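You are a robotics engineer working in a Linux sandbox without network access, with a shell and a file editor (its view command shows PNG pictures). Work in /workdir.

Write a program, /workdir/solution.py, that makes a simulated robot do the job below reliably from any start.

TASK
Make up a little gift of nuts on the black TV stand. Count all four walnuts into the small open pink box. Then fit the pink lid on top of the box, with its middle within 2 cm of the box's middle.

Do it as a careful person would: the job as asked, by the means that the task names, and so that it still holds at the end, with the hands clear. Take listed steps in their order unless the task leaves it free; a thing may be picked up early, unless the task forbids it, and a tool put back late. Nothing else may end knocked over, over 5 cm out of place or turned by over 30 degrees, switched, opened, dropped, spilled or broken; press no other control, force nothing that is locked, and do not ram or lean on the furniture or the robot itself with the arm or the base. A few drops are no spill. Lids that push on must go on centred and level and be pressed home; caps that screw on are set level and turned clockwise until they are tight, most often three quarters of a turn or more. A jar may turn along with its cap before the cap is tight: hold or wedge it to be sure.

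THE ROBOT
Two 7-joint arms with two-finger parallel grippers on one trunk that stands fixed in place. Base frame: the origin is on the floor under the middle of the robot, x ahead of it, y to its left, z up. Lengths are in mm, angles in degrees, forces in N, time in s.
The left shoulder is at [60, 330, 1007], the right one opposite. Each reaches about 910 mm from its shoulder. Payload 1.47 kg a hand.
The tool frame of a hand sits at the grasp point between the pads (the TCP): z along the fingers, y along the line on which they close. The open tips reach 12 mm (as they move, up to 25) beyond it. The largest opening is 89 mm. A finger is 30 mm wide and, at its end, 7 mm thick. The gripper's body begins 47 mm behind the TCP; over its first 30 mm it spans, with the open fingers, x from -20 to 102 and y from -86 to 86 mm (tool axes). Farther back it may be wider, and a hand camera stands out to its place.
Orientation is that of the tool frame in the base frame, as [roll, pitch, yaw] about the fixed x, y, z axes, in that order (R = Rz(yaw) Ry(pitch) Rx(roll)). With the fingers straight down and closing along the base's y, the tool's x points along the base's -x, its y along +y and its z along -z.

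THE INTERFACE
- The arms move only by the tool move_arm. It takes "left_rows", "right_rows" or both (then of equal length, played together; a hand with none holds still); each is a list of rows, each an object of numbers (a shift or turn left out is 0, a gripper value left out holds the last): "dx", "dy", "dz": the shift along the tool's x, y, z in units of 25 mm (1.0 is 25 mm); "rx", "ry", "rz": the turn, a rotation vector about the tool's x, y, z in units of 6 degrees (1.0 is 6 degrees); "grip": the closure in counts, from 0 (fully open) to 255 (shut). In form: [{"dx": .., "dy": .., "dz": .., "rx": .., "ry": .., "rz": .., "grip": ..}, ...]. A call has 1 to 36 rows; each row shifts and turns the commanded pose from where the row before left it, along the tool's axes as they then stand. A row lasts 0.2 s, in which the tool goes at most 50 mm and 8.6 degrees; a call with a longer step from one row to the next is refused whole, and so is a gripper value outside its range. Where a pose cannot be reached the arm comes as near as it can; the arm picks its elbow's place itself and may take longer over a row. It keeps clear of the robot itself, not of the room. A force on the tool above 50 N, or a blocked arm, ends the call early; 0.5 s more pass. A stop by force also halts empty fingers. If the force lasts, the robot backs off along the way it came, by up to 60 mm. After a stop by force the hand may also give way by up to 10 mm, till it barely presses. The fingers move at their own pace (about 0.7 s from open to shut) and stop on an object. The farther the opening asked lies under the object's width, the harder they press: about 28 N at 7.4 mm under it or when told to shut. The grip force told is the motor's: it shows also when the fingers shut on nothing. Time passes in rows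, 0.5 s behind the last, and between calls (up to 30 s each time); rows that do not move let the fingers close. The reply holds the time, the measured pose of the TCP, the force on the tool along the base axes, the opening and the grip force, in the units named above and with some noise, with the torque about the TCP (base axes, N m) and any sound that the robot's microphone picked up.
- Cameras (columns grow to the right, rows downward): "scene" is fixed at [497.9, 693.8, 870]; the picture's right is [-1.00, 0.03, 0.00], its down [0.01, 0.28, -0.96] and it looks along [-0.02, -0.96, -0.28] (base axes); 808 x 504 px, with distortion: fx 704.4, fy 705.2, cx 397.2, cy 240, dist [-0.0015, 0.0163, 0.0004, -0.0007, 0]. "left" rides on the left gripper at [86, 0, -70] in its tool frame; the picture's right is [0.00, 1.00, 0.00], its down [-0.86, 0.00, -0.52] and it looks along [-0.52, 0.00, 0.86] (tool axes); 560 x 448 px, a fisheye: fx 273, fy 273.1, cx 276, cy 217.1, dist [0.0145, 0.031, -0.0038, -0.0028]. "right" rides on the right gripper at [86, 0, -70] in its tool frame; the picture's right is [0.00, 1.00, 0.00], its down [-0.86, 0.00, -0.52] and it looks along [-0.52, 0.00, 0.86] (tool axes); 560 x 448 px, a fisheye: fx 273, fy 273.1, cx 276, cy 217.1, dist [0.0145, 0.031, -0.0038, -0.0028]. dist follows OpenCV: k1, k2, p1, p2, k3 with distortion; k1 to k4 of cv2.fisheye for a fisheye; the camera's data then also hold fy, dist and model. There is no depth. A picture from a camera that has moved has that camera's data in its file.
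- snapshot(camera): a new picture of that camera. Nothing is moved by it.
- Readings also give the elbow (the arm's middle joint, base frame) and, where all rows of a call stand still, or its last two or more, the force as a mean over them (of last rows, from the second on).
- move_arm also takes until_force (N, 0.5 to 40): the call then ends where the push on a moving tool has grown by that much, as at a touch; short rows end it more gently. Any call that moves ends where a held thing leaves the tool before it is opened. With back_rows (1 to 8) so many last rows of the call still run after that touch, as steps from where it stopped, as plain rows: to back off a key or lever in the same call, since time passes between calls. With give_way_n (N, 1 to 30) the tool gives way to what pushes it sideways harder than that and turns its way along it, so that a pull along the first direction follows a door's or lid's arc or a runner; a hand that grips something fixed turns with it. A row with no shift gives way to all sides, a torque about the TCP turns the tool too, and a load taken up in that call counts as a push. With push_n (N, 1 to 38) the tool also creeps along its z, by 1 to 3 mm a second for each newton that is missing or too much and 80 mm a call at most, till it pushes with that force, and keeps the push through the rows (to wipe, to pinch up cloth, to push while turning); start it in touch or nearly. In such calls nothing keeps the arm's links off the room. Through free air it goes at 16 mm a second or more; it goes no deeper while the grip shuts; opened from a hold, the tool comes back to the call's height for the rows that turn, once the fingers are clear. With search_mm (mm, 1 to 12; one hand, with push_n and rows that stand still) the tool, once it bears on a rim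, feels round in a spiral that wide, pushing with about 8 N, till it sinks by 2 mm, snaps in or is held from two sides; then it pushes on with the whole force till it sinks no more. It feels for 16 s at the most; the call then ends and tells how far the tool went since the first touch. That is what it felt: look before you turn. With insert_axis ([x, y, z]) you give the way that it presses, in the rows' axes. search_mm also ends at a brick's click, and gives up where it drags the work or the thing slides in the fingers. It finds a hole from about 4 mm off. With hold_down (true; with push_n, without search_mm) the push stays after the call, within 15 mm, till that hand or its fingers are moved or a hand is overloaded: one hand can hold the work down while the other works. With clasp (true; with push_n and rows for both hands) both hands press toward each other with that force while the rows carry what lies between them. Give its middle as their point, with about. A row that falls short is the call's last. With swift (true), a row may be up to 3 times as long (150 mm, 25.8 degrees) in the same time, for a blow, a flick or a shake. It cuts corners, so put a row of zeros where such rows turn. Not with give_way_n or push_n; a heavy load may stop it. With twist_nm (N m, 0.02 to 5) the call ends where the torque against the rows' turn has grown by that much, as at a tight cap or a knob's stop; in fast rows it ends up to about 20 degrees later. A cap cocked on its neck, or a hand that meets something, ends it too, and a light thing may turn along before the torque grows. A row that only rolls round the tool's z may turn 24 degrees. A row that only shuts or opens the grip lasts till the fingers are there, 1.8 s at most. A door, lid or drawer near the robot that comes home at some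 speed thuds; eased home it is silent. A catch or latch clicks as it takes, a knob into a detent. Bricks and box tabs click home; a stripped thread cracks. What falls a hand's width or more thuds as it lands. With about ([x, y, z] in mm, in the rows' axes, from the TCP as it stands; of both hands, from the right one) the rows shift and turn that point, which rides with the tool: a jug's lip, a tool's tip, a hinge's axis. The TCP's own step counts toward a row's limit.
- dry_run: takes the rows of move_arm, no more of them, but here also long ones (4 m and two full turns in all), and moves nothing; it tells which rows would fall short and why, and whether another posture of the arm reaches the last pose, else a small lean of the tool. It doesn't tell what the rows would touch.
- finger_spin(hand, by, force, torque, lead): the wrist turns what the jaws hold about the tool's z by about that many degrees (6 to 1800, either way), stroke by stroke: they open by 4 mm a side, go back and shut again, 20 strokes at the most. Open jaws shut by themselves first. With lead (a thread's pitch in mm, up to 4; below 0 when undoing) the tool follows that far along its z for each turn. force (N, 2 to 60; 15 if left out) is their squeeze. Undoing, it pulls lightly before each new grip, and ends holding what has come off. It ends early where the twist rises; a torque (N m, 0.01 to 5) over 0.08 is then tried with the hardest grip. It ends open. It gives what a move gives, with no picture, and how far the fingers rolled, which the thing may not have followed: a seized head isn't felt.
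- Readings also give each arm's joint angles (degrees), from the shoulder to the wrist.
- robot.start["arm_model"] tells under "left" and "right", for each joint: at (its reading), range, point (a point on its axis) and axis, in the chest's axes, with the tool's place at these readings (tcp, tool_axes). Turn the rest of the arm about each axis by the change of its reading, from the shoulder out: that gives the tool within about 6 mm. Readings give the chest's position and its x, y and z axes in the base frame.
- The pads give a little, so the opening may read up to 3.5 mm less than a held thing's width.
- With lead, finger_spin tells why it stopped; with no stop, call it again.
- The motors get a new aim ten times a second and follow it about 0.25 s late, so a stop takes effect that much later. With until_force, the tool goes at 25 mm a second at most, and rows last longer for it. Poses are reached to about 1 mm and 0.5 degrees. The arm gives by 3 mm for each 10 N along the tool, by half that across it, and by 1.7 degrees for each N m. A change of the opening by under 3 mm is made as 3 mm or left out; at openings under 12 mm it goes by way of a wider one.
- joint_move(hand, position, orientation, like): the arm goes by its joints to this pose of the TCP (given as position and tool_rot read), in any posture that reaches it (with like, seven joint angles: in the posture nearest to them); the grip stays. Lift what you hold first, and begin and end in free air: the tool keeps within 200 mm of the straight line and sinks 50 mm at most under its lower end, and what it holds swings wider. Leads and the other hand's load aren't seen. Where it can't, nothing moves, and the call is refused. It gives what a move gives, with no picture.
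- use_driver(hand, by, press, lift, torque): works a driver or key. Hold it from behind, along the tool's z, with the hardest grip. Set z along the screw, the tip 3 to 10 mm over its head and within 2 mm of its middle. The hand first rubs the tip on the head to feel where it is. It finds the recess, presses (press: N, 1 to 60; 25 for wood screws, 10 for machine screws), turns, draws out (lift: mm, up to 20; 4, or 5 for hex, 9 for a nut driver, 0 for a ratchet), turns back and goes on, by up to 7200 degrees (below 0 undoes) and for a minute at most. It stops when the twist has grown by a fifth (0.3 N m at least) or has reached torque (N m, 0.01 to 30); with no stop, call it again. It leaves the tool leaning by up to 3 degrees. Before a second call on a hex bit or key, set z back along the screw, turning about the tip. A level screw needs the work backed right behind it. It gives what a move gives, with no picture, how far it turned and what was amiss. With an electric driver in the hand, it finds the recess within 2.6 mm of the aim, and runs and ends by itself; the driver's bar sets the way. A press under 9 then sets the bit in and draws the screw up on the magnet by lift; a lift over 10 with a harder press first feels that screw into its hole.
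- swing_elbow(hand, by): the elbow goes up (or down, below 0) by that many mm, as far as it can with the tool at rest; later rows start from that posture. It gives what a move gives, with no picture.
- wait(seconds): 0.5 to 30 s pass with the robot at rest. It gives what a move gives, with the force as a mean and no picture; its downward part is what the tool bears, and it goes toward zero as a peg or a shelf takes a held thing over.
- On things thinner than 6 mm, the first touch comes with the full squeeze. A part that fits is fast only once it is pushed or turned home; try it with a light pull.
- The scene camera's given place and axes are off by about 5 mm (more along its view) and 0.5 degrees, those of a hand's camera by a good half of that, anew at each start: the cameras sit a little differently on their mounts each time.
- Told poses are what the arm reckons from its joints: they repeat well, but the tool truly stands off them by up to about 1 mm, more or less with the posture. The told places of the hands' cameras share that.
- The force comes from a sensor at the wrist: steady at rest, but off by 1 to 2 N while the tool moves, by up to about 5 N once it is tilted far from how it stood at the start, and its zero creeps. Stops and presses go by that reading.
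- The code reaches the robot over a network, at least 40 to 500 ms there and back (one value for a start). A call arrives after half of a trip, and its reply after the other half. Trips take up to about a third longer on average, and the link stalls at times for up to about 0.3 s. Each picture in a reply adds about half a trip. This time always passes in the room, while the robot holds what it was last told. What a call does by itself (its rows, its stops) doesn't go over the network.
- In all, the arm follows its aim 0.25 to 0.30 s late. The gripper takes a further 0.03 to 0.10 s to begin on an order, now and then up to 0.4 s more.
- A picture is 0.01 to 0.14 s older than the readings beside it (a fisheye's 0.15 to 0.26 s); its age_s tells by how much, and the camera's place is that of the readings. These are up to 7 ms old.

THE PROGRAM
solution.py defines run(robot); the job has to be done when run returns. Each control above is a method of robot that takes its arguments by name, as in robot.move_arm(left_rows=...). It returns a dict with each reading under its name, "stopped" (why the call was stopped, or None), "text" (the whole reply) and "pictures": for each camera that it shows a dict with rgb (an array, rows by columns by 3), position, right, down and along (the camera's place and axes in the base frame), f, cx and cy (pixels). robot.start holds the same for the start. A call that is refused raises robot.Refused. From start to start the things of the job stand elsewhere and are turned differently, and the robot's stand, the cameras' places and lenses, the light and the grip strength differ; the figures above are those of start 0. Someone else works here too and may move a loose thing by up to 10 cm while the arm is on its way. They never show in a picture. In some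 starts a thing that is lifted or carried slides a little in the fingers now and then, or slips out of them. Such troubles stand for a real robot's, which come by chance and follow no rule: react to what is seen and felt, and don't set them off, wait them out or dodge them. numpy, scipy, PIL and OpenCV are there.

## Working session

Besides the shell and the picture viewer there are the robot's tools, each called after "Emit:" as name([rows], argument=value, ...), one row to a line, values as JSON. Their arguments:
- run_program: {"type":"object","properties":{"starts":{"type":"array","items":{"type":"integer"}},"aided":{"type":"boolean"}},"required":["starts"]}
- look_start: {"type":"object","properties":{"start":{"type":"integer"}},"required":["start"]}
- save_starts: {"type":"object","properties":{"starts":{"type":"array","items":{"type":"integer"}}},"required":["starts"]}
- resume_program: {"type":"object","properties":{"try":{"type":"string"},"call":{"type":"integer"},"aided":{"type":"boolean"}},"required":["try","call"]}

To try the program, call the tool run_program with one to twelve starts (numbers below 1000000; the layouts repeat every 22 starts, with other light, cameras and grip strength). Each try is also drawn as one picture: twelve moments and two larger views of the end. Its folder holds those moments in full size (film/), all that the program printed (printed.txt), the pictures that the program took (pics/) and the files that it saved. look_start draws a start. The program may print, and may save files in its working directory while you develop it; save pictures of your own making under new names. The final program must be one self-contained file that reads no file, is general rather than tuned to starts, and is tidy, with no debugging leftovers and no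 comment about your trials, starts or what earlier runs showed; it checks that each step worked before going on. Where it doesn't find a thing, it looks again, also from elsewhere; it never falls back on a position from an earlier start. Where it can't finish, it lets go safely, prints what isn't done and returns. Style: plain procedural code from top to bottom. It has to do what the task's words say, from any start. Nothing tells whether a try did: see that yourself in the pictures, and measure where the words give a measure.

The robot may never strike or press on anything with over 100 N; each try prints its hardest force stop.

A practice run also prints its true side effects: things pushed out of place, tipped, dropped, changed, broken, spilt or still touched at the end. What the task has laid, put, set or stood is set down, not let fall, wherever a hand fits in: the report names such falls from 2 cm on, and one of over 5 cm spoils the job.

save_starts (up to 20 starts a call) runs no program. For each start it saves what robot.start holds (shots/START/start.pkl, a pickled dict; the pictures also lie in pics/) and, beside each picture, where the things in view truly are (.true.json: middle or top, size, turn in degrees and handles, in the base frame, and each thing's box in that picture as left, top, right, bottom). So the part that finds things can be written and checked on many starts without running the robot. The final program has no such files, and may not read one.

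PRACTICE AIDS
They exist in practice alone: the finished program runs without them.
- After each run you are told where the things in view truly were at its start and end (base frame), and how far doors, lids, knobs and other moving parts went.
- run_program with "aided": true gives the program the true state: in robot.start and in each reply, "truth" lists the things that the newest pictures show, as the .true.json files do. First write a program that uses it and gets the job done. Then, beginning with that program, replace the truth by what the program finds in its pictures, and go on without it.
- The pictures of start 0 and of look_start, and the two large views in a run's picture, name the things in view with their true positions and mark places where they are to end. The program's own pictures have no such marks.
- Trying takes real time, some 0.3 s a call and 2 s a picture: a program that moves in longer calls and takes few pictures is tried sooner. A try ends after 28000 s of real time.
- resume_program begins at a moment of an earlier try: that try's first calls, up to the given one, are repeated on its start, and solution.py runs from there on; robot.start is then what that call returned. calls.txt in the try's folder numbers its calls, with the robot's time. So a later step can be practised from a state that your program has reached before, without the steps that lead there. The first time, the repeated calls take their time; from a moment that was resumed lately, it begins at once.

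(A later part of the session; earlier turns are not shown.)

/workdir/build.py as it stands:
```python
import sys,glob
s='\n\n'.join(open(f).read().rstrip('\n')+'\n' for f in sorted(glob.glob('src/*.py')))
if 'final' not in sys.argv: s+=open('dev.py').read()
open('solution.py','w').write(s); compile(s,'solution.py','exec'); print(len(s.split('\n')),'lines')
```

```bash
cd /workdir && cat src/d_vision.py src/e_things.py
```

```text
# ---------------------------------------------------------------- cameras

def make_view(name, picture):
    """A picture with its camera, its colour maps and a mask of what the robot itself does not hide."""
    frame = np.eye(4)
    axes = np.array([picture["right"], picture["down"], picture["along"]], float)
    frame[:3, :3] = Rotation.from_matrix(axes.T).as_matrix()
    frame[:3, 3] = picture["position"]
    rgb = cv2.GaussianBlur(np.asarray(picture["rgb"], np.float32), (0, 0), 0.7)
    some = rgb[::3, ::3].reshape(-1, 3)
    grey = some[(some.max(1) < 245) & (some.max(1) > 60) & (some.min(1) > 0.72 * some.max(1))]
    rgb /= np.median(grey / grey.mean(1, keepdims=True), 0)
    red, green, blue = np.moveaxis(rgb, -1, 0)
    view = {"name": name, "frame": frame, "rgb": rgb, "fisheye": picture["model"] == "fisheye",
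            "focal": np.array([picture["f"], picture["fy"]], float), "dist": np.array(picture["dist"], float),
            "centre": np.array([picture["cx"], picture["cy"]], float)}
    view["tool"] = tool_now(name) if name in HANDS else None
    hue = (green - blue) / np.maximum(red - np.minimum(green, blue), 1)
    pink = (red > 1.35 * green + 6) & (red > 1.15 * blue) & (hue < 0.06)
    brightest = np.percentile((red - green)[pink], 90) if pink.any() else 0
    view["pink"] = pink & (red - green > max(22, 0.33 * brightest))
    view["tan"] = (red > 1.42 * blue + 4) & (hue > 0.25) & (hue < 0.72) & (red > 30)
    view["purple"] = (blue > 1.45 * green + 6) & (red > 1.12 * green) & (blue > red)
    view["free"] = free_mask(view)
    return view


def camera_frame(view, mount=None):
    if view["name"] not in HANDS:
        return view["frame"]
    return view["frame"] @ pose(*(world[view["name"]]["mount"] if mount is None else mount))


def project(view, points, mount=None):
    """Pixels of points (..., 3); points behind the camera land outside the picture."""
    frame = camera_frame(view, mount)
    local = (np.asarray(points, float) - frame[:3, 3]) @ frame[:3, :3]
    k = view["dist"]
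    if view["fisheye"]:
        off = norm(local[..., :2]) + 1e-9
        angle = np.minimum(np.arctan2(off, local[..., 2]), 1.6)
        flat = local[..., :2] * (angle * np.polyval([k[3], k[2], k[1], k[0], 1], angle ** 2) / off)[..., None]
    else:
        flat = np.clip(local[..., :2] / np.maximum(local[..., 2:], 1e-3), -1.2, 1.2)
        squared = (flat ** 2).sum(-1, keepdims=True)
        tangent = np.array([k[3], k[2]])
        flat = (flat * (np.polyval([k[4], k[1], k[0], 1], squared) + 2 * (flat @ tangent)[..., None])
                + tangent * squared)
    return view["centre"] + view["focal"] * flat


def sight_lines(view, pixels):
    """Unit directions of the rays through pixels (n, 2)."""
    pixels = np.asarray(pixels, float).reshape(-1, 1, 2)
    matrix = np.diag([*view["focal"], 1.0])
    matrix[:2, 2] = view["centre"]
    undistort = cv2.fisheye.undistortPoints if view["fisheye"] else cv2.undistortPoints
    flat = undistort(pixels, matrix, view["dist"][:4 if view["fisheye"] else 5]).reshape(-1, 2)
    rays = np.column_stack([flat, np.ones(len(flat))]) @ camera_frame(view)[:3, :3].T
    return rays / norm(rays)[:, None]


def at_height(eye, ray, height):
    return eye + ray * (height - eye[2]) / min(ray[2], -1e-3)


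def sample(image, pixels):
    """The image's values at pixels (..., 2), zero outside it."""
    flat = np.reshape(pixels, (-1, 2)).astype(np.float32)
    grid = np.vstack([flat, np.zeros((1024 - len(flat) % 1024, 2), np.float32)]).reshape(-1, 1024, 2)
    values = cv2.remap(np.asarray(image, np.float32), grid, None, cv2.INTER_LINEAR)
    return values.reshape(-1, *image.shape[2:])[:len(flat)].reshape(np.shape(pixels)[:-1] + image.shape[2:])


def free_mask(view):
    free = np.ones(view["rgb"].shape[:2], np.uint8)
    if view["fisheye"]:
        rows, columns = np.indices(free.shape)
        free[np.hypot(columns - view["centre"][0], rows - view["centre"][1]) > 1.05 * view["focal"][0]] = 0
    eye = camera_frame(view)[:3, 3]
    ring = np.linspace(0, 2 * np.pi, 12, endpoint=False)[:, None]
    for hand in HANDS:
        links, tool, _, _ = forward(hand, joints_now(hand)[None])
        balls = hand_balls(gap_now(hand), world[hand]["load"])
        centres = np.vstack([arm_balls(hand, links)[0], apply(tool[0], balls[:, :3])])
        for centre, radius in zip(centres, np.concatenate([ARM_BALLS[:, 4], balls[:, 3]]) + 4):
            way = centre - eye
            if norm(way) > 1.2 * radius and way @ view["frame"][:3, 2] > 0:
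                across = np.linalg.svd(way[None])[2][1:] * radius / np.sqrt(1 - (radius / norm(way)) ** 2)
                outline = project(view, centre + np.cos(ring) * across[0] + np.sin(ring) * across[1])
                cv2.fillPoly(free, [outline.astype(np.int32)], 0)
    return free


# ---------------------------------------------------------------- finding the furniture

def match_outline(views, height, outline, headings, middle, span, step):
    """Where a level outline best follows the pictures' edges. Returns its pose and a score."""
    half = int(norm(outline).max() / step) + 3
    reach_px = int(span / step)
    ticks = np.arange(-half - reach_px, half + reach_px + 1) * step
    x, y = np.meshgrid(middle[0] + ticks, middle[1] + ticks)
    plane = np.stack([x, y, 0 * x + height], -1)
    edges = np.zeros(x.shape + (2,), np.float32)
    for view in views:
        pixels = project(view, plane)
        light = cv2.GaussianBlur(np.log(sample(view["rgb"], pixels).max(-1) + 12), (0, 0), 1.1)
        slope = cv2.Sobel(light, cv2.CV_32F, 1, 0) + 1j * cv2.Sobel(light, cv2.CV_32F, 0, 1)
        line = slope ** 2 / (np.abs(slope) + 1e-6) / (np.abs(slope) + 0.4)
        free = cv2.erode((sample(view["free"], pixels) > 0.99).astype(np.uint8), np.ones((7, 7)))
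        edges += np.dstack([line.real, line.imag]) * free[..., None]
    best = (-np.inf, None)
    for angle in headings:
        corners = outline @ pose(yaw=angle)[:2, :2].T / step + half
        pattern = np.zeros((2 * half + 1, 2 * half + 1, 2), np.float32)
        for first, second in zip(corners, np.roll(corners, -1, 0)):
            across = 2 * np.arctan2(*(second - first)[::-1]) + np.pi
            ends = [tuple(np.round(16 * corner).astype(int).tolist()) for corner in (first, second)]
            cv2.line(pattern, *ends, (np.cos(across), np.sin(across)), 1, cv2.LINE_8, 4)
        scores = cv2.matchTemplate(edges, pattern, cv2.TM_CCORR) / (pattern ** 2).sum()
        _, score, _, (i, j) = cv2.minMaxLoc(scores)
        if score > best[0]:
            best = (score, pose(middle[0] + (i - reach_px) * step, middle[1] + (j - reach_px) * step, 0, angle))
    return best[1], best[0]


def find_stand(views):
    middle = np.array([184.0, 0.0])
    frame, _ = match_outline(views, TOP, STAND_OUTLINE - middle, np.arange(-90, 90, 2.0), (600, 0), 600, 7.0)
    turns = heading(frame) + np.arange(-2.5, 2.6, 0.25)
    frame, score = match_outline(views, TOP, STAND_OUTLINE - middle, turns, frame[:2, 3], 20, 2.0)
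    return frame @ pose(*-middle), score


def find_bowl(views):
    turn = np.linspace(0, 2 * np.pi, 48, endpoint=False)
    circle = (BOWL_RADIUS - 2) * np.stack([np.cos(turn), np.sin(turn)], 1)
    frame, _ = match_outline(views, BOWL_RIM, circle, [0], apply(world["stand"], [(184, 0, 0)])[0], 380, 4.0)
    frame, score = match_outline(views, BOWL_RIM, circle, [0], frame[:2, 3], 12, 2.0)
    return frame[:3, 3], score


def find_ball(views):
    """The paperweight, or None if no picture shows it."""
    found = []
    for view in views:
        count, _, stats, middles = cv2.connectedComponentsWithStats(view["purple"].astype(np.uint8))
        for i in np.flatnonzero(stats[1:count, cv2.CC_STAT_AREA] > 80) + 1:
            eye = camera_frame(view)[:3, 3]
            point = at_height(eye, sight_lines(view, middles[i])[0], TOP + 31)
            whole = np.pi * (BALL_RADIUS * view["focal"][0] / norm(point - eye)) ** 2
            if inside_stand(point) > 0:
                found.append((min(stats[i, cv2.CC_STAT_AREA] / whole, 0.9) / norm(point - eye), point))
    return max(found, key=lambda item: item[0])[1] if found else None


# ---------------------------------------------------------------- finding box, lid and walnuts

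def block_edges(size, count):
    """Points along a block's edges, with each edge's direction and the normals of its two faces."""
    points, along, first, second = [], [], [], []
    for axis in range(3):
        for one, two in zip(*combinations((-1, 1), (-1, 1))):
            way, face, other = np.roll(np.eye(3), -axis, 0) * [[1], [one], [two]]
            for share in np.linspace(-0.42, 0.42, max(2, round(count * size[axis] / 80))):
                points.append((way * share + (face + other) / 2) * size + (0, 0, size[2] / 2))
                along.append(way)
                first.append(face)
                second.append(other)
    return np.array(points), np.array(along), np.array(first), np.array(second)


def rim_edges(count):
    """The inner edges of the box's rim, in the form of block_edges."""
    points, along, first, second = block_edges(BOX - (2 * WALL, 2 * WALL, 0), count)
    top = points[:, 2] > BOX[2] - 1
    inward = -(first + second)[top] * (1, 1, 0)
    return points[top], along[top], 0 * inward + (0, 0, 1), inward


def hits_block(frames, size, eye, points):
    """Whether the rays from the eye through points (m, 3), given in each block's frame, meet the block."""
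    eye = apply(inverse(frames), [eye])
    way = points - eye + 1e-9
    low = (np.array([-0.5, -0.5, 0]) * size - eye) / way
    high = (np.array([0.5, 0.5, 1]) * size - eye) / way
    return np.minimum(low, high).max(-1) < np.maximum(low, high).min(-1)


def without_block(view, frame, size):
    """The view with a block's silhouette masked out."""
    if frame is None:
        return view
    pixels = project(view, apply(frame @ pose(z=-3), block_edges(size + 6, 12)[0]))
    return dict(view, free=cv2.fillConvexPoly(view["free"].copy(), cv2.convexHull(pixels.astype(np.int32)), 0))


def silhouette_scores(views, frames, size):
    """How well blocks at the given poses explain the pink in the pictures, and how much of them is in view."""
    points, _, first, second = block_edges(size, 4)
    x, y = combinations((-0.25, 0.25), (-0.25, 0.25))
    inner = np.vstack([points - 3 * (first + second), np.stack([x, y, 0 * x + 1], 1) * size])
    outer = points + 5 * (first + second)
    score, seen = np.zeros(len(frames)), np.zeros(len(frames))
    for view in views:
        eye = camera_frame(view)[:3, 3]
        vote = np.dstack([(2 * view["pink"] - 1) * view["free"], view["free"]])
        beside = ~hits_block(frames, size + (4, 4, 2), eye, outer)
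        lit = np.ones((len(frames), len(inner)), bool)
        if size is BOX:
            lit &= ~hits_block(shifted(frames, (0, 0, BOX[2])), BOX * (0.9, 0.9, 0.01), eye, inner - (0, 0, BOX[2]))
            lit |= np.abs(inner[:, 2] - BOX[2] + 3) < 1
        within, around = ((sample(vote, project(view, apply(frames, spots))) * used[..., None]).sum(1)
                          / np.maximum(used.sum(1), 1)[:, None] for spots, used in ((inner, lit), (outer, beside)))
        score += (within[:, 0] - around[:, 0]) / 2
        seen += (within[:, 1] + around[:, 1]) / 2
    return score, seen


def search_block(views, size, height):
    """Search the whole stand for the box or lid. Returns its rough pose, or None, and a score."""
    x, y = combinations(np.arange(0, 370, 8), np.arange(-412, 413, 8))
    spots = apply(world["stand"], np.stack([x, y, 0 * x + height], 1))
    ring = apply(pose(yaw=np.arange(0, 360, 30)), [(34, 0, size[2] - 3)])[:, 0]
    votes = sum(sample(view["pink"] * view["free"], project(view, spots[:, None] + ring)).mean(1) for view in views)
    spots = spots[(votes > max(0.2, 0.6 * votes.max())) & (inside_stand(spots) > 10)]
    if not len(spots):
        return None, 0.0
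    frames = pose(*spots.T[:, :, None], np.arange(0, 180, 15)).reshape(-1, 4, 4)
    scores, _ = silhouette_scores(views, frames, size)
    frames = frames[np.argsort(-scores)[:12]]
    for step in (4, 2):
        x, y, yaw = combinations((-step, 0, step), (-step, 0, step), (-1.2 * step, 0, 1.2 * step))
        frames = (frames[:, None] @ pose(x, y, 0, yaw)).reshape(-1, 4, 4)
        scores, seen = silhouette_scores(views, frames, size)
        frames = frames[np.argsort(-scores)[:6]]
    best = np.argmax(scores)
    return (frames[0], scores[best]) if scores[best] > max(0.25, 0.4 * seen[best]) else (None, 0.0)


def search_box_and_lid(views):
    """Both are the same pink, so each is sought first in turn and the better pair is kept."""
    pairs = []
    for sizes in ((BOX, LID), (LID, BOX)):
        first, first_score = search_block(views, sizes[0], TOP)
        second, second_score = search_block([without_block(view, first, sizes[0]) for view in views], sizes[1], TOP)
        pairs.append((first_score + second_score, (first, second) if sizes[0] is BOX else (second, first)))
    return max(pairs, key=lambda pair: pair[0])[1]


def trace_outline(view, frame, size, span, mount):
    """Find the block's outline near where it is expected.

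    Returns points of the block, the pixels found for them, the normals there, whether each was found,
    and the number of the edge that each belongs to (-1 where it need not show).
    """
    edges = zip(block_edges(size, 22), rim_edges(22)) if size is BOX else zip(block_edges(size, 22))
    points, along, first, second = map(np.vstack, edges)
    to_eye = apply(inverse(frame), [camera_frame(view, mount)[:3, 3]]) - points
    outline = ((first * to_eye).sum(1) > 0) != ((second * to_eye).sum(1) > 0)
    points, along, outward, to_eye = points[outline], along[outline], (first + second)[outline], to_eye[outline]
    pixels, ahead, outside = (project(view, apply(frame, points + step), mount) for step in (0, along, outward))
    normals = (ahead - pixels)[:, ::-1] * (1, -1)
    normals *= (np.sign((normals * (outside - pixels)).sum(1)) / (norm(normals) + 1e-9))[:, None]
    steps = np.arange(-span - 2, span + 2.1, 0.5)
    lines = pixels[:, None] + normals[:, None] * steps[:, None]
    shown = sample(view["free"], lines).min(1) > 0.5
    chroma = sample(view["rgb"][..., 0] - view["rgb"][..., 1], lines)
    drop = chroma[:, :-6] - chroma[:, 6:]
    rows, peak = np.arange(len(points)), drop[:, 1:-1].argmax(1) + 1
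    before, top, after = (drop[rows, peak + k] for k in (-1, 0, 1))
    offset = steps[peak + 3] + 0.25 * np.clip((after - before) / (2 * top - before - after + 1e-6), -1, 1)
    found = pixels + normals * offset[:, None]
    good = (shown & (top > 0.3 * chroma[rows, peak]) & (top > 10) & (top >= np.maximum(before, after))
            & (sample(view["pink"], found - 2 * normals) > 0.3))
    inner = (outward * points)[:, :2].sum(1) < 0
    if size is BOX:  # label and reflection may hide the lower edges; the inner rim stands out only from above
        shown &= (points[:, 2] > size[2] - 1) & (~inner | (to_eye[:, 2] > 0.7 * norm(to_eye[:, :2])))
    return points, found, normals, good, np.where(shown, (outward + 1) @ (1, 3, 9) + 27 * inner, -1)


def fit_block(views, frame, size, freedom, mount_freedom=1e-3):
    """Refine a block's pose on its outline in one hand's pictures.

    freedom gives how far it may be off in x, y, z, yaw, pitch and roll. Returns the pose, the camera's mount
    correction, the doubt that remains about the block's place, and the shares of the whole outline and of its
    worst edge that agree with the pictures.
    """
    mount = world[views[0]["name"]]["mount"]
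    spread = np.concatenate([freedom, mount_freedom * np.array([3.0, 3.0, 3.0, 0.35, 0.35, 0.35])])
    guess = np.zeros(12)

    def misses(values, traces):
        change = values * spread
        moved = frame @ pose(*change[:6])
        return [((project(view, apply(moved, points), mount + change[6:]) - found) * normals).sum(1) * good
                for view, (points, found, normals, good, _) in zip(views, traces)]

    def costs(values, traces, scale):
        return np.concatenate([scale * np.arcsinh(np.concatenate(misses(values, traces)) / scale), values])

    for span in (14, 8, 4, 3):
        change = guess * spread
        traces = [trace_outline(view, frame @ pose(*change[:6]), size, span, mount + change[6:]) for view in views]
        result = least_squares(costs, guess, args=(traces, span / 6), max_nfev=15)
        guess = result.x
    agreeing = [(good & (np.abs(miss) < 1.5))[edges == edge]
                for miss, (_, _, _, good, edges) in zip(misses(guess, traces), traces) for edge in set(edges) - {-1}]
    doubt = np.sqrt(np.diag(np.linalg.inv(result.jac.T @ result.jac)))[:3] * spread[:3]
    return {"pose": frame @ pose(*(guess * spread)[:6]), "mount": mount + (guess * spread)[6:], "doubt": doubt.max(),
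            "share": sum(map(np.sum, agreeing)) / max(sum(map(len, agreeing)), 25),
            "worst": min((edge.mean() for edge in agreeing if len(edge) > 6), default=0)}


def nut_rays(view):
    """Rays to the walnuts that a picture shows on the stand, each with how much of a whole walnut it shows."""
    eye = camera_frame(view)[:3, 3]
    edge = np.vstack([np.linspace(a, b, 30) for a, b in zip(STAND_OUTLINE, np.roll(STAND_OUTLINE, -1, 0))])
    edge = apply(world["stand"], np.column_stack([edge, np.full(len(edge), TOP)]))
    region = cv2.fillPoly(np.zeros_like(view["free"]), [project(view, edge).astype(np.int32)], 1)
    mask = cv2.morphologyEx((view["tan"] * region).astype(np.uint8), cv2.MORPH_CLOSE, np.ones((3, 3)))
    depth = cv2.distanceTransform(mask, cv2.DIST_L2, 5)
    pixels = np.stack([columns, rows], 1)
    discs = []
    while depth.max() > 3 and len(discs) < 12:
        _, inner, _, middle = cv2.minMaxLoc(depth)
        point = at_height(eye, sight_lines(view, middle)[0], NUT_LEVELS[0])
        radius = view["focal"][0] * 16 / norm(point - eye)
        if 0.5 * radius < inner < 1.6 * radius:
            discs.append((middle, radius))
        cv2.circle(depth, middle, int(max(1.45 * min(radius, 1.3 * inner), inner) + 1), 0, -1)
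    found = []
    for middle, radius in discs:
        distance = norm(pixels - middle)
        nearest = np.min([norm(pixels - other) for other, _ in discs], 0)
        own = pixels[(distance < 1.5 * radius) & (distance <= nearest)]
        found.append((sight_lines(view, own.mean(0))[0], len(own) / (np.pi * radius ** 2)))
    return found


def nut_share(view, seat):
    """How much of the place between the fingertips shows a walnut's colour."""
    x, y = combinations(np.linspace(-8, 8, 7), np.linspace(-8, 8, 7))
    points = apply(view["tool"], [seat]) + np.stack([x, y], 1) @ view["frame"][:3, :2].T
    return sample(view["tan"], project(view, points)).mean()


def through_opening(eye, ray):
    if world["box"] is None:
        return False
    local = apply(inverse(world["box"]), [at_height(eye, ray, RIM)])[0]
    return bool((np.abs(local[:2]) < BOX[:2] / 2).all())
```

```bash
cd /workdir && cat src/f_motion.py src/g_watch.py
```

```text
# ---------------------------------------------------------------- moving

def note(reply):
    world["reading"].update(reply)
    return reply


def joints_now(hand):
    return np.array(world["reading"][hand + "_joint angles"], float)


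def gap_now(hand):
    return float(world["reading"][hand + "_finger_gap"])


def tool_now(hand):
    return pose(*world["reading"][hand + "_position"], *world["reading"][hand + "_tool_rot"][::-1])


def set_gap(robot, hand, gap):
    """Drive the fingers toward an opening (0 grips) and return the one they reach."""
    counts = 255 if gap == 0 else int(np.clip(round((89.4 - gap) / 0.3535), 0, 255))
    note(robot.move_arm(**{hand + "_rows": [{"grip": counts}]}))
    return gap_now(hand)


def check_load(hand):
    if world[hand]["load"] is not None and gap_now(hand) < 22:
        world[hand]["load"] = None
        raise Trouble("a thing slipped out of the fingers")


def move(robot, hand, poses, step=20.0, **options):
    """Move the tool straight through the poses, by so many mm a row. Returns whether it was stopped."""
    rows, here = [], tool_now(hand)
    for goal in poses:
        turn = Rotation.from_matrix(here[:3, :3].T @ goal[:3, :3]).as_rotvec(degrees=True)
        way = goal[:3, 3] - here[:3, 3]
        count = int(max(norm(way) / step, norm(turn) / min(5, step))) + 1
        for i in range(count):
            axes = here[:3, :3] @ Rotation.from_rotvec(turn * i / count, degrees=True).as_matrix()
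            values = np.concatenate([way @ axes / 25, turn / 6]) / count
            rows.append(dict(zip(("dx", "dy", "dz", "rx", "ry", "rz"), values.tolist())))
        here = goal
    for first in range(0, len(rows), 36):
        stopped = note(robot.move_arm(**{hand + "_rows": rows[first:first + 36]}, **options))["stopped"]
        check_load(hand)
        if stopped:
            return True
    return False


def withdraw(robot, hand, poses):
    """Go back along a stroke, from wherever on it the tool has come to."""
    height = tool_now(hand)[2, 3]
    move(robot, hand, [frame for frame in poses[:0:-1] if frame[2, 3] > height + 8] + [poses[0]], 15)


def judge_routes(hand, routes, solids, steps):
    """Costs of routes (n, k, 7) through joint space, and the room at each step along them."""
    path = routes[:, :-1, None] + np.diff(routes, axis=1)[:, :, None] * np.arange(steps)[:, None] / steps
    path = np.concatenate([path.reshape(len(routes), -1, 7), routes[:, -1:]], 1)
    links, tools, _, _ = forward(hand, path.reshape(-1, 7))
    load = world[hand]["load"]
    tips = apply(tools, [(0, 0, 25)])[:, 0]
    room = np.minimum(clearance(arm_balls(hand, links), ARM_BALLS[:, 4], solids),
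                      hand_clearance(hand, tools, hand_balls(gap_now(hand), load), solids))
    weight = 1 + 0.012 * np.maximum(30 - room, 0) ** 2 + 0.006 * np.maximum(RIM + 20 - tips[:, 2], 0) ** 2
    if load is not None:
        weight += (np.maximum(60 - inside_stand(tips), 0) + np.maximum(tips[:, 2] - (RIM + 25), 0)) / 25
        weight += 3 * (norm(tips[:, :2] - world["bowl"][:2]) < BOWL_RADIUS) * (tips[:, 2] > BOWL_RIM)
    weight, room = weight.reshape(len(routes), -1), room.reshape(len(routes), -1)
    length = norm(np.diff(tips.reshape(len(routes), -1, 3), axis=1)) + norm(np.diff(path, axis=1))
    return (length * (weight[:, 1:] + weight[:, :-1]) / 2).sum(1), room


def seed_routes(hand, line, spread):
    """The straight line in joint space, and routes that lead the tool over or round the straight way."""
    tools = forward(hand, line)[1]
    tools[:, :3, 3] = np.linspace(tools[0, :3, 3], tools[-1, :3, 3], len(line))
    back, up = combinations((0, 50, 120, 220), (-40, 0, 50, 120, 200))
    bulge = np.stack([-back, 0 * back, up], 1) @ world["stand"][:3, :3].T
    goals = shifted(tools[None, 1:-1], bulge[:, None] * np.array([0.8, 1, 0.8])[:, None])
    routes = np.tile(line, (3 * len(goals) + 1, 1, 1))
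    seeds = routes[1:, 1:-1] + rng.normal(0, spread, (len(routes) - 1, 1, 7)) * (np.arange(len(routes) - 1) % 3)[:, None, None]
    bent = reach(hand, np.repeat(goals, 3, 0).reshape(-1, 4, 4), seeds.reshape(-1, 7), 6)[0]
    routes[1:, 1:-1] = bent.reshape(-1, 3, 7)
    return routes


def plan_route(hand, goal):
    """The postures to pass on the way to a goal posture, the goal last."""
    solids = furniture() + loose_things() + other_arm(hand)
    line = np.linspace(joints_now(hand), goal, 5)
    cost, room = judge_routes(hand, line[None], solids, 12)
    tightest_end = room[0, [0, -1]].min()
    tips = forward(hand, line)[1][:, :3, 3]
    bow = norm(tips - np.linspace(tips[0], tips[-1], 5)).max()
    if room.min() > min(tightest_end - 1, 28) and bow < 12 or (room.min() > 28 and bow < 60 and tips[:, 2].min() > RIM + 20
                                                                and world[hand]["load"] is None):
        return line[-1:]
    for spread in (8, 16, 30):
        routes = seed_routes(hand, line, spread)
        for noise in spread * np.array([1, 0.7, 0.5, 0.35, 0.25, 0]):
            routes = routes[np.argsort(judge_routes(hand, routes, solids, 5 + spread // 4)[0])[:5]]
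            if noise:
                varied = np.repeat(routes, 12, 0)
                varied[:, 1:-1] += noise * (rng.normal(size=(60, 1, 7)) * rng.random((60, 3, 1))
                                            + 0.3 * rng.normal(size=(60, 3, 7))) * (0.5, 0.5, 1, 0.7, 1, 1, 1)
                varied[:, 1:-1] = varied[:, 1:-1].clip(JOINT_LOW, JOINT_HIGH)
                routes = np.concatenate([routes, varied])
        cost, room = judge_routes(hand, routes, solids, 24)
        cost[room.min(1) < min(tightest_end - 3, 8)] = np.inf
        if np.isfinite(cost.min()):
            return routes[np.argmin(cost), 1:]
    raise Trouble("there is no free way for the %s arm" % hand)


def go_by_joints(robot, hand, joints, frame=None, splits=2):
    """One leg of a route; a leg that the robot refuses is taken in halves."""
    goal = forward(hand, joints[None])[1][0] if frame is None else frame
    try:
        reply = note(robot.joint_move(hand=hand, position=goal[:3, 3].tolist(), like=joints.tolist(),
                                      orientation=Rotation.from_matrix(goal[:3, :3]).as_euler("xyz", True).tolist()))
    except robot.Refused as refusal:
        if not splits:
            raise Trouble("the %s arm cannot go there: %s" % (hand, refusal))
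        go_by_joints(robot, hand, (joints + joints_now(hand)) / 2, None, splits - 1)
        go_by_joints(robot, hand, joints, frame, splits - 1)
        return
    check_load(hand)
    if reply["stopped"]:
        raise Trouble("the %s arm was stopped on its way: %s" % (hand, reply["stopped"]))


def travel(robot, plan):
    route = plan_route(plan["hand"], plan["joints"])
    world[plan["hand"]]["parked"] = False
    for joints in route[:-1]:
        go_by_joints(robot, plan["hand"], joints)
    go_by_joints(robot, plan["hand"], route[-1], plan["poses"][0])


def park(robot, hand):
    if not world[hand]["parked"]:
        travel(robot, world[hand]["park"])
        world[hand]["parked"] = True
        set_gap(robot, hand, OPEN)


def approach(robot, plan, purpose):
    """Clear the other arm away and bring a hand to the beginning of its planned stroke."""
    if plan is None:
        raise Trouble("no hand can get there to " + purpose)
    park(robot, HANDS[plan["hand"] == "left"])
    travel(robot, plan)
# ---------------------------------------------------------------- keeping track

def look(robot, hand):
    """A picture from a hand's camera, once the arm has come to rest."""
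    note(robot.wait(seconds=0.5))
    check_load(hand)
    return make_view(hand, note(robot.snapshot(camera=hand))["pictures"][hand])


def look_at(robot, hand, target, earlier=(), distance=230.0):
    approach(robot, plan_look(hand, target, distance, earlier), "have a look")
    return look(robot, hand)


def in_sight(view, point, things):
    """Whether the picture would show something at that point."""
    eye = camera_frame(view)[:3, 3]
    line = np.linspace(point, eye, 24)[2:]
    around = project(view, point + 10 * np.vstack([np.eye(3), -np.eye(3)]))
    return sample(view["free"], around).min() > 0.5 and clearance(line, 0, furniture() + things) > 8


def measure(view, name, guesses):
    """The pose of the box or lid on the top that the picture bears out best, starting from some guesses; or None."""
    size, calibrated = BOX if name == "box" else LID, world[view["name"]]["calibrated"]
    fits = [fit_block([view], guess, size, FLAT, 1e-3 if calibrated else 1.0) for guess in guesses]
    fits = [fit for fit in fits if fit["share"] > 0.7 and fit["worst"] > 0.25 and fit["doubt"] < (1 if calibrated else 6)]
    return max(fits, key=lambda fit: fit["share"])["pose"] if fits else None


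def track(view, name):
    """Find the box or lid in a picture, where it was or else anywhere on the top. Returns whether it is seen."""
    size, other, other_size = (BOX, "lid", LID) if name == "box" else (LID, "box", BOX)
    view = without_block(view, world[other], other_size)
    before = world[name]
    frame = None if before is None else measure(view, name, [before])
    if frame is None or before is not None and apart(frame, before) > 8:
        rough, score = search_block([view], size, TOP)
        frame = measure(view, name, rough @ pose(yaw=np.array([0, 90]))) if score > 0.45 else None
    if frame is None:
        return False
    moved = before is None or apart(frame, before) > 20
    way = apply(inverse(view["frame"]) @ frame, [(0, 0, size[2])])[0]
    if moved or norm(way) < 340 and norm(way[:2]) < 0.7 * way[2]:
        world[name] = frame
    if moved and name == "box":
        world["box_home"] = frame
    return True


def line_up(robot, plan, name, purpose):
    """Go to the beginning of a stroke and see that the box or lid is still there.

    Returns the small shift and turn that fit the stroke to it, or None if it has been moved.
    """
    approach(robot, plan, purpose)
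    hand, planned = plan["hand"], world[name]
    if not track(look(robot, hand), name):
        if not track(look_at(robot, hand, planned[:3, 3], distance=300), name):
            world[name] = None
            raise Trouble("the %s is not where it was" % name)
        if correction(planned, world[name]) is not None:
            approach(robot, plan, purpose)
    return correction(planned, world[name])


def correction(before, after):
    """The motion from a thing's planned pose to its measured one; None if they lie far apart."""
    turn = wrap(heading(after) - heading(before), 180)
    if norm(after[:3, 3] - before[:3, 3]) > 6 or abs(turn) > 4:
        return None
    return shifted(before @ pose(yaw=turn), after[:3, 3] - before[:3, 3]) @ inverse(before)


def locate_nut(nut):
    """Put a walnut where its sight lines meet, at the likelier of its two levels."""
    eyes, rays, errors = (np.array(values) for values in zip(*nut["sights"]))
    across = (np.eye(3) - rays[:, :, None] * rays[:, None]) / errors[:, None, None]
    rows = np.vstack([across.reshape(-1, 3), (0, 0, 1)])
    options = []
    for level in NUT_LEVELS:
        aims = np.append(across @ eyes[:, :, None], level)
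        point = np.linalg.lstsq(rows, aims, rcond=None)[0]
        off_tray = 0 if world["tray"] is None else clearance(point[None], 0, [tray_block(RIM)])
        unlikely = np.clip(off_tray if level == NUT_LEVELS[0] else 4 - off_tray, 0, 12)
        options.append((((rows @ point - aims) ** 2).sum() + unlikely, point))
    nut["at"] = min(options, key=lambda option: option[0])[1]


def track_nuts(view):
    """Bring the list of walnuts that lie on the stand up to date with a picture."""
    eye = camera_frame(view)[:3, 3]
    sights = [(ray, fill) for ray, fill in nut_rays(view) if not through_opening(eye, ray)]
    kept = []

    def add_sight(nut, ray, fill):
        error = 0.005 * norm(at_height(eye, ray, NUT_LEVELS[0]) - eye) + 12 * max(1.05 - fill, 0)
        error += 0 if world[view["name"]]["calibrated"] else 5
        nut["sights"] = [(*sight[:2], np.hypot(sight[2], 0.8)) for sight in nut["sights"]] + [(eye, ray, error)]
        locate_nut(nut)
        kept.append(nut)

    for nut in world["nuts"]:
        misses = [norm(np.cross(nut["at"] - eye, ray)) for ray, _ in sights]
        if min(misses, default=np.inf) < 18:
            ray, fill = sights.pop(int(np.argmin(misses)))
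            if min(misses) > 8 and fill > 1.05:
                nut["sights"] = [(*sight[:2], sight[2] + 3) for sight in nut["sights"]]
            add_sight(nut, ray, fill)
        elif not in_sight(view, nut["at"], loose_things([nut])):
            kept.append(nut)
    for ray, fill in sights:
        point = at_height(eye, ray, NUT_LEVELS[0])
        if fill > 0.55 and inside_stand(point) > 0 and all(norm(point - nut["at"]) > 26 for nut in kept):
            add_sight({"sights": [], "tried": []}, ray, fill)
    world["nuts"] = kept


def track_all(view):
    for name in ("box", "lid"):
        track(view, name)
    track_nuts(view)


def get_bearings(robot):
    """A first picture of the room, from the start's photographs."""
    world.update(reading=dict(robot.start), box=None, lid=None, tray=None, ball=None, nuts=[], boxed=0, surveyed=False)
    for hand in HANDS:
        set_up_arm(hand, robot.start)
    views = [make_view(hand, robot.start["pictures"][hand]) for hand in HANDS]
    for further in ((), ("scene",)):
        views += [make_view(name, robot.start["pictures"][name]) for name in further]
        world["stand"], stand_score = find_stand(views)
        world["bowl"], bowl_score = find_bowl(views)
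        if min(stand_score, bowl_score) > 0.3:
            break
    else:
        raise Trouble("the TV stand and its bowl are not to be seen")
    world["ball"] = find_ball(views)
    world["box"], world["lid"] = search_box_and_lid(views)
    world["box_home"] = world["box"]
    for view in views[:2]:
        track_nuts(view)
    find_tray(views)
    for hand in HANDS:
        world[hand]["park"] = plan_park(hand)
        if world[hand]["park"] is None:
            raise Trouble("there is no room to park the %s arm" % hand)


def find_tray(views):
    """Find the tablet case: where it was, or else under the walnuts."""
    if world["tray"] is None and not world["nuts"]:
        return
    middle = np.mean([nut["at"] for nut in world["nuts"]], 0) if world["tray"] is None else world["tray"][:3, 3]
    outline = np.array([(1, 1), (1, -1), (-1, -1), (-1, 1)]) * TRAY[:2] / 2
    frame, score = match_outline(views, TOP + TRAY[2], outline, np.arange(0, 180, 3), middle, 70, 2.0)
    if score > 0.25 or world["tray"] is None:
        world["tray"] = shifted(frame, (0, 0, TOP))


def calibrate(robot, hand):
    """Find how the hand's camera really sits on its mount, from three unlike views of the box."""
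    views = []
    for _ in range(6):
        before = world["box"]
        view = look_at(robot, hand, apply(before, [(0, 0, 50)])[0], views, 200)
        if not track(view, "box"):
            world["box"] = None
            raise Trouble("the box is not where it was")
        track(view, "lid")
        views = views * int(apart(before, world["box"]) < 14) + [view]
        if len(views) == 3:
            bare = [without_block(view, world["lid"], LID) for view in views]
            fit = fit_block(bare, world["box"], BOX, FLAT, 1.0)
            if fit["share"] > 0.8 and fit["doubt"] < 2:
                world[hand].update(mount=fit["mount"], calibrated=True)
                world["box"] = fit["pose"]
                return
            views = views[2:]
    raise Trouble("the views of the box do not agree")


def survey(robot, hand):
    """Two close views of the walnuts, which also show just where the bowl and the tablet case stand."""
    views = []
    for _ in range(2):
        if world["nuts"]:
            views.append(look_at(robot, hand, np.mean([nut["at"] for nut in world["nuts"]], 0), views, 290))
            track_all(views[-1])
    if views:
        bowl, score = find_bowl(views)
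        if score > 0.3:
            world["bowl"] = bowl
        world["ball"] = find_ball(views) if find_ball(views) is not None else world["ball"]
        find_tray(views)
        for nut in world["nuts"]:
            locate_nut(nut)
    world["surveyed"] = True


def search(robot, found):
    """Look over the whole top, part by part and from changing sides, until something has been found."""
    views = []
    for x, y in ((130, 60), (150, 260), (110, -130), (280, 60), (120, -290), (280, -150)) * 2:
        plan = best_of(plan_look, apply(world["stand"], [(x, y, TOP)])[0], 300.0, views[-6:])
        if plan is not None:
            approach(robot, plan, "have a look")
            views.append(look(robot, plan["hand"]))
            track_all(views[-1])
            if found():
                return True
    return False


def nuts_in_box(view):
    """How many walnuts the picture shows inside the box."""
    eye = camera_frame(view)[:3, 3]
    return sum(through_opening(eye, ray) for ray, _ in nut_rays(view))
```

```bash
cd /workdir && cat src/h_skills.py dev.py
```

```text
# ---------------------------------------------------------------- the walnuts

def pick_nut(robot, nut, plan):
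    hand, planned = plan["hand"], pose(*nut["at"])
    approach(robot, plan, "pick up a walnut")
    set_gap(robot, hand, NUT_GAP)
    track_all(look(robot, hand))
    fit = correction(planned, pose(*nut["at"]))
    if fit is None or not any(nut is other for other in world["nuts"]):
        raise Trouble("a walnut is not where it was")
    poses = fit @ plan["poses"]
    try:
        move(robot, hand, poses[1:], 8, until_force=5)
        if nut_share(look(robot, hand), plan["seat"]) < 0.6:
            raise Trouble("the walnut is not between the fingers")
        if not 24 < set_gap(robot, hand, 0) < 42:
            raise Trouble("the fingers missed the walnut")
        world["nuts"] = [other for other in world["nuts"] if other is not nut]
        world[hand].update(load=np.array([(*plan["seat"], NUT_RADIUS)]), source=dict(plan, poses=poses))
    except Trouble:
        nut["tried"].append(heading(poses[-1]))
        set_gap(robot, hand, NUT_GAP)
        raise
    finally:
        withdraw(robot, hand, poses)


def put_down(robot, plan):
    """Lower what the hand holds along a stroke until it rests, and let go of it."""
    hand, poses = plan["hand"], plan["poses"]
    approach(robot, plan, "put a thing down")
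    try:
        move(robot, hand, poses[1:-1], 8, until_force=5) or move(robot, hand, [shifted(poses[-1], (0, 0, -3))], 2,
                                                                   until_force=3)
        world[hand]["load"] = None
        set_gap(robot, hand, gap_now(hand) + 14)
    finally:
        withdraw(robot, hand, poses)


def box_nut(robot, hand, seat):
    """Lower the held walnut as far into the box as the fingers go, and let go of it there."""
    for attempt in range(5):
        spot = np.array(BOX_SPOTS[(world["boxed"] + attempt) % NUT_COUNT])
        plan = plan_nut_release(hand, seat, gap_now(hand), spot)
        fit = line_up(robot, plan, "box", "put a walnut into the box")
        if fit is None:
            continue
        poses = fit @ plan["poses"]
        try:
            if move(robot, hand, poses[1:], 3, until_force=3):
                move(robot, hand, [shifted(tool_now(hand), (0, 0, 1.5))])
            view = look(robot, hand)
            score, seen = silhouette_scores([without_block(view, world["lid"], LID)], world["box"][None], BOX)
            there = track(view, "box") or score > 0.3 * seen
            place = apply(inverse(world["box"]) @ view["tool"], [seat])[0]
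            if there and place[2] < BOX[2] - 8 and (np.abs(place[:2]) < BOX[:2] / 2 - 10).all():
                world[hand]["load"] = None
                set_gap(robot, hand, gap_now(hand) + 6)
                world["boxed"] += 1
                return
        finally:
            withdraw(robot, hand, poses)
    raise Trouble("the walnut does not go into the box")


def choose_nut():
    """The next walnut, the plan to pick it, and whether that hand also reaches into the box with it."""
    nuts = sorted(world["nuts"], key=lambda nut: 150 * len(nut["tried"]) - norm(nut["at"][:2] - world["bowl"][:2]))
    spare = None
    for nut in nuts:
        options = []
        for pick in filter(None, (plan_nut_pick(hand, nut) for hand in HANDS)):
            release = plan_nut_release(pick["hand"], pick["seat"], 34, np.array(BOX_SPOTS[world["boxed"]]))
            if release is not None:
                options.append((pick["cost"] + release["cost"] + change_cost(pick["hand"]), pick))
            spare = spare or (nut, pick, False)
        if options:
            return nut, min(options, key=lambda option: option[0])[1], True
    if spare is None:
        world["surveyed"] = False
        raise Trouble("no hand can get at a walnut")
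    return spare


def shift_next_nut(robot):
    nut, pick, direct = choose_nut()
    hand = pick["hand"]
    if not world[hand]["calibrated"]:
        return calibrate(robot, hand)
    if not world["surveyed"]:
        return survey(robot, hand)
    if not direct and all(plan_nut_release(other, pick["seat"], 34, np.zeros(2)) is None for other in HANDS):
        return slide_box(robot)
    relay = None if direct else plan_nut_relay(pick, nut)
    if not direct and relay is None:
        return slide_box(robot)
    pick_nut(robot, nut, pick)
    if direct:
        box_nut(robot, hand, pick["seat"])
    else:
        put_down(robot, relay)
    view = look(robot, hand)
    track_all(view)


# ---------------------------------------------------------------- making room

def begin_stroke(robot, plan, name, purpose, gap):
    """Line a stroke up with the box or lid and set the fingers for it. Returns its poses."""
    fit = line_up(robot, plan, name, purpose)
    if fit is None:
        raise Trouble("the %s is not where it was" % name)
    set_gap(robot, plan["hand"], gap)
    return fit @ plan["poses"]


def slide_box(robot):
    plan = plan_better_box_place()
    if plan is None:
        raise Trouble("the box stands where no hand can work on it")
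    hand = plan["hand"]
    if not world[hand]["calibrated"]:
        return calibrate(robot, hand)
    poses = begin_stroke(robot, plan, "box", "turn the box", 26)
    try:
        if move(robot, hand, poses[1:2], 4, until_force=4) or not 0.5 < set_gap(robot, hand, 0) < 8:
            raise Trouble("the fingers missed the box's wall")
        move(robot, hand, poses[2:4], 2.5, until_force=12)
        world["box"] = plan["target"]
    finally:
        set_gap(robot, hand, 22)
        move(robot, hand, [shifted(tool_now(hand), (0, 0, 45))], 12)
    track_all(look(robot, hand))


def drag_lid(robot, lays):
    plan = plan_better_lid_place(lays)
    if plan is None:
        raise Trouble("the lid lies where no hand can take it")
    hand = plan["hand"]
    if not world[hand]["calibrated"]:
        return calibrate(robot, hand)
    poses = begin_stroke(robot, plan, "lid", "draw the lid nearer", 36)
    try:
        move(robot, hand, [shifted(poses[1], (0, 0, 8))], 8, until_force=4)
        touched = move(robot, hand, [shifted(poses[1], (0, 0, -8))], 1, until_force=3)
        rise = tool_now(hand)[2, 3] - poses[1, 2, 3]
        if not touched or abs(rise) > 6:
            raise Trouble("the fingertips missed the lid")
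        move(robot, hand, shifted(poses[1:5], (0, 0, rise - 2.5)), 5)
        world["lid"] = plan["target"]
    finally:
        move(robot, hand, [shifted(tool_now(hand), (0, 0, 42))], 12)
    track_all(look(robot, hand))


# ---------------------------------------------------------------- the lid

def take_lid(robot, plan, hold):
    """Pick the lid up. Returns its pose in the tool frame."""
    hand = plan["hand"]
    poses = begin_stroke(robot, plan, "lid", "take the lid", OPEN)
    try:
        if move(robot, hand, poses[1:], 6, until_force=5) or abs(set_gap(robot, hand, 0) - LID[1]) > 4.5:
            set_gap(robot, hand, OPEN)
            raise Trouble("the fingers missed the lid")
        world["lid"] = None
        world[hand].update(load=lid_balls(hold), source=dict(plan, poses=poses))
    finally:
        withdraw(robot, hand, poses)


def measure_hold(view, hold):
    """See how the lid sits between the fingers. Returns its pose in the tool frame."""
    hand = view["name"]
    world[hand]["load"] = None
    view = without_block(dict(view, free=free_mask(view)), world["box"], BOX)
    fit = fit_block([view], view["tool"] @ hold, LID, (6, 1.5, 4, 1, 6, 1))
    if fit["share"] > 0.6 and fit["doubt"] < 2:
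        hold = inverse(view["tool"]) @ fit["pose"]
    world[hand]["load"] = lid_balls(hold)
    return hold


def lay_lid(robot, hand, hold):
    """Hook the held lid over the box, level it, push it on a little and let go."""
    tried = []
    for _ in range(6):
        hold = measure_hold(look(robot, hand), hold)
        plan = plan_lid_lay(hand, hold, world["box"][None], np.zeros(1), tried)
        fit = line_up(robot, plan, "box", "lay the lid on the box")
        if fit is None:
            continue
        hold = measure_hold(look(robot, hand), hold)
        poses = fit @ plan["lids"] @ inverse(hold)
        tried.append(plan["index"] % 4)
        if not move(robot, hand, poses[1:3], 5, until_force=4):
            for goal, force in zip(poses[3:6], (3, 5, 5)):
                move(robot, hand, [goal], 1.2, until_force=force)
            touched = move(robot, hand, [shifted(poses[6], (0, 0, -6))], 1, until_force=12)
            lid = tool_now(hand) @ hold
            if touched and (lid[2, 3] < RIM - 2 or len(tried) > 2):
                world[hand]["load"] = None
                world["lid"] = lid
                world["box"] = pose(*lid[:2, 3], TOP, heading(lid))
                set_gap(robot, hand, OPEN)
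                move(robot, hand, [shifted(tool_now(hand), (0, 0, 28))], 8)
                return
        move(robot, hand, [shifted(tool_now(hand), (0, 0, 22)), poses[1], poses[0]], 6)
    raise Trouble("the lid does not go onto the box")


def put_lid_on(robot):
    lays = lay_plans(world["box"][None], np.zeros(1))
    if not lays:
        return slide_box(robot)
    takes = [(plan_lid_take(lay["hand"], lay["hold"], both_ways(world["lid"]), np.zeros(2)), lay) for lay in lays]
    takes = [(take["cost"] + lay["cost"] + change_cost(lay["hand"]), take, lay) for take, lay in takes if take]
    if not takes:
        return drag_lid(robot, lays)
    _, take, lay = min(takes, key=lambda option: option[0])
    if not world[lay["hand"]]["calibrated"]:
        return calibrate(robot, lay["hand"])
    take_lid(robot, take, lay["hold"])
    lay_lid(robot, lay["hand"], lay["hold"])


def examine_lid(robot, hand):
    """Measure the lid on the box in all six terms. Returns whether it is there."""
    views = []
    for _ in range(2):
        views.append(look_at(robot, hand, world["lid"][:3, 3], views, 180))
    for guess in (world["lid"], search_block(views, LID, LID_HOME + 4)[0]):
        if guess is not None:
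            fit = fit_block(views, guess, LID, (6, 6, 6, 5, 5, 5))
            lid = fit["pose"]
            if fit["share"] > 0.45 and fit["doubt"] < 2 and lid[2, 3] > LID_HOME - 6:
                world["lid"] = lid
                if lid[2, 3] < RIM - 2.5:
                    world["box"] = pose(*lid[:2, 3], TOP, heading(lid))
                return True
    return False


def press_lid(robot):
    """Press the lid home, on its highest side if it sits askew. Returns the height of its top there."""
    slope = -(inverse(world["box"]) @ world["lid"])[:2, 2]
    spot = slope / norm(slope) * 24 if norm(slope) > 0.03 else (0, 0)
    plan = best_of(plan_press, *spot)
    approach(robot, plan, "press the lid home")
    hand, (above, home) = plan["hand"], plan["poses"]
    set_gap(robot, hand, 16)
    try:
        move(robot, hand, [shifted(home, (0, 0, 12))], 4, until_force=4)
        touched = move(robot, hand, [shifted(home, (0, 0, -18))], 1, until_force=36)
        rise = tool_now(hand)[2, 3] - home[2, 3]
    finally:
        move(robot, hand, [above], 8)
    return hand, touched and abs(rise) < 3


def close_box(robot):
    """Press the lid until touch and sight both tell that it is home."""
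    hand = min(HANDS, key=change_cost)
    pressed = False
    for _ in range(5):
        if not world[hand]["calibrated"]:
            hand = HANDS[hand == "left"]
        if not examine_lid(robot, hand):
            world["lid"] = None
            raise Trouble("the lid is not on the box")
        lean = np.degrees(np.arccos(min(world["lid"][2, 2], 1)))
        if pressed and lean < 2 and world["lid"][2, 3] < LID_HOME + 3:
            world["closed"] = True
            return
        if world["lid"][2, 3] > RIM - 2.5 or lean > 5:
            return put_lid_on(robot)
        hand, pressed = press_lid(robot)
    raise Trouble("the lid does not go home")


# ---------------------------------------------------------------- the job

def next_step(robot):
    """Do what the state of things calls for."""
    if world["box"] is None or world["lid"] is None:
        if not search(robot, lambda: world["box"] is not None and world["lid"] is not None):
            raise Trouble("the box or its lid is not to be found")
    elif world["boxed"] < NUT_COUNT and not world["nuts"]:
        world["surveyed"] = False
        if not search(robot, lambda: world["nuts"]):
            raise Trouble("a walnut is not to be found")
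    elif world["boxed"] < NUT_COUNT:
        shift_next_nut(robot)
    elif world["lid"][2, 3] < LID_HOME - 10:
        put_lid_on(robot)
    else:
        close_box(robot)


def empty_hands(robot):
    """Put what a hand still holds back where it came from."""
    for hand in HANDS:
        if world[hand]["load"] is not None:
            put_down(robot, world[hand]["source"])
            track_all(look(robot, hand))


def run(robot):
    try:
        get_bearings(robot)
    except Trouble as trouble:
        print("Nothing is done: %s." % trouble)
        return
    world["closed"] = False
    setbacks = []
    for _ in range(60):
        try:
            empty_hands(robot)
            if world["closed"] or len(setbacks) >= 14 or setbacks[-4:] == setbacks[-1:] * 4 != []:
                break
            next_step(robot)
        except (Trouble, robot.Refused) as trouble:
            print("Setback: %s." % trouble)
            setbacks.append(str(trouble))
    for hand in HANDS:
        try:
            park(robot, hand)
        except (Trouble, robot.Refused) as trouble:
            print("The %s arm stays where it is: %s." % (hand, trouble))
    if world["closed"]:
        print("Done: the walnuts are in the box and the lid is pressed home.")
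    else:
        print("Not done: %d of %d walnuts are in the box, and the lid is not fitted." % (world["boxed"], NUT_COUNT))


# ======== development logging (not part of the final program)
import time as _time, pickle as _pickle, traceback as _tb
_log = open('log.txt', 'w')
np.set_printoptions(suppress=True, precision=1, linewidth=200)
_depth = [0]
def _p(*a):
    _log.write('%6.1f ' % world.get('reading', {}).get('time_s', 0) + '  ' * _depth[0] + ' '.join(map(str, a)) + '\n'); _log.flush()
def _f(fr):
    if fr is None: return 'None'
    e = Rotation.from_matrix(fr[:3, :3]).as_euler('xyz', degrees=True)
    return '(%.1f %.1f %.1f | y%.1f p%.1f r%.1f)' % (*fr[:3, 3], e[2], e[1], e[0])
def _truth(name):
    return [t for t in world['reading'].get('truth', []) if t['name'] == name]
def _ts(name):
    return ' TRUE ' + ' '.join('%s y%s t%s' % (t['centre'], t['yaw'], t['tilt']) for t in _truth(name)) if _truth(name) else ''
def _wrap(name, before=None, after=None):
    fn = globals()[name]
    def w(*a, **k):
        if before: _p('>', name, before(*a, **k))
        _depth[0] += 1; t0 = _time.process_time()
        try: r = fn(*a, **k)
        except Exception as e:
            _depth[0] -= 1
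            if before: _p('!', name, repr(e))
            if not isinstance(e, Trouble) and before: _p(_tb.format_exc())
            raise
        _depth[0] -= 1
        if after:
            s = after(r, *a, **k)
            if s is not None: _p('=', name, s, '[%.1fs]' % (_time.process_time() - t0) if _time.process_time() - t0 > 1 else '')
        return r
    globals()[name] = w
def _pl(p): return 'None' if p is None else '%s cost %.0f end %s' % (p['hand'], p['cost'], _f(p['poses'][-1]))
def _nuts():
    o = []
    for n in world['nuts']:
        T = [np.array(t['centre']) for t in _truth('walnut')]
        o.append(str(n['at']) + ('d%s' % min((n['at'] - t for t in T), key=norm) if T else ''))
    return ' '.join(o)
for _n in ('calibrate', 'survey', 'box_nut', 'lay_lid', 'examine_lid', 'park'):
    _wrap(_n, lambda r, h, *a: h if _n else '') if _n != 'park' else None
for _n in ('shift_next_nut', 'slide_box', 'drag_lid', 'put_lid_on', 'close_box', 'search', 'put_down', 'take_lid'):
    _wrap(_n, lambda *a: '')
_wrap('press_lid', lambda *a: '', lambda r, *a: r)
_wrap('pick_nut', lambda r, n, p: '%s seat %s %s' % (n['at'], p['seat'], _pl(p)))
_wrap('get_bearings', None, lambda *a: 'stand %s bowl %s ball %s box %s lid %s tray %s nuts %s' % (_f(world['stand']), world['bowl'], world['ball'], _f(world['box']), _f(world['lid']), _f(world['tray']), _nuts()))
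_wrap('calibrate', None, lambda r, robot, h: 'mount %s box %s %s' % (np.round(world[h]['mount'], 2).tolist(), _f(world['box']), _ts('bead box')))
_wrap('survey', None, lambda *a: 'bowl %s %s tray %s %s nuts %s' % (world['bowl'], _ts('pedestal bowl'), _f(world['tray']), _ts('tablet case'), _nuts()))
_wrap('track', None, lambda r, v, n, *a: '%s %s %s%s' % (n, r, _f(world[n]), _ts('bead box' if n == 'box' else 'bead box lid')))
_wrap('track_nuts', None, lambda r, v: _nuts() + ' inbox %d' % nuts_in_box(v))
_wrap('measure_hold', None, lambda r, v, h: '%s lid %s %s' % (_f(r), _f(None if r is None else v['tool'] @ r), _ts('bead box lid')))
_wrap('examine_lid', None, lambda r, *a: '%s %s %s box%s' % (r, _f(world['lid']), _ts('bead box lid'), _ts('bead box')))
_wrap('approach', lambda r, p, why: why + ' ' + _pl(p))
_wrap('plan_route', None, lambda r, h, g: '%s legs %d room %.0f' % (h, len(r), judge_routes(h, np.vstack([joints_now(h), r])[None], furniture() + loose_things() + other_arm(h), 20)[1].min()))
_wrap('nut_share', None, lambda r, *a: '%.2f' % r)
_wrap('fit_block', None, lambda r, v, f, size, free, *a: ('%d views share %.2f worst %.2f doubt %.2f' % (len(v), r['share'], r['worst'], r['doubt'])) if len(v) > 1 or free is not FLAT else None)
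_wrap('set_gap', None, lambda r, robot, h, g: '%.0f -> %.1f' % (g, r))
_wrap('move', None, lambda r, robot, h, poses, *a, **k: '%s %s want %s at %s F %s gap %.1f %s' % (r, k.get('until_force', ''), poses[-1][:3, 3], _f(tool_now(h)), world['reading'][h + '_wrist_force'], gap_now(h), (world['reading'].get('stopped') or '')[:90]))
_views = []
def _keep(r, robot, h):
    _views.append(_pickle.dumps({k: v for k, v in world.items() if k != 'reading'} | {'reading': {k: v for k, v in world['reading'].items() if k != 'pictures'}}))
    _pickle.dump(_views, open('worlds.pkl', 'wb'))
    return '#%d %s' % (len(_views) - 1, _f(r['tool']))
_wrap('look', None, _keep)
_note = note
def note(reply):
    for line in reply.get('text', '').split('\n'):
        if 'sound' in line.lower() or 'heard' in line.lower() or 'microphone' in line.lower(): _p('SOUND', line[:200])
    return _note(reply)
_print = print
def print(*a):
    _p('PRINT', *a); _print(*a)
```

```bash
cd /workdir && python build.py && python -c "import solution" && rm -f log.txt; echo ok
```

```text
1748 lines
ok
```

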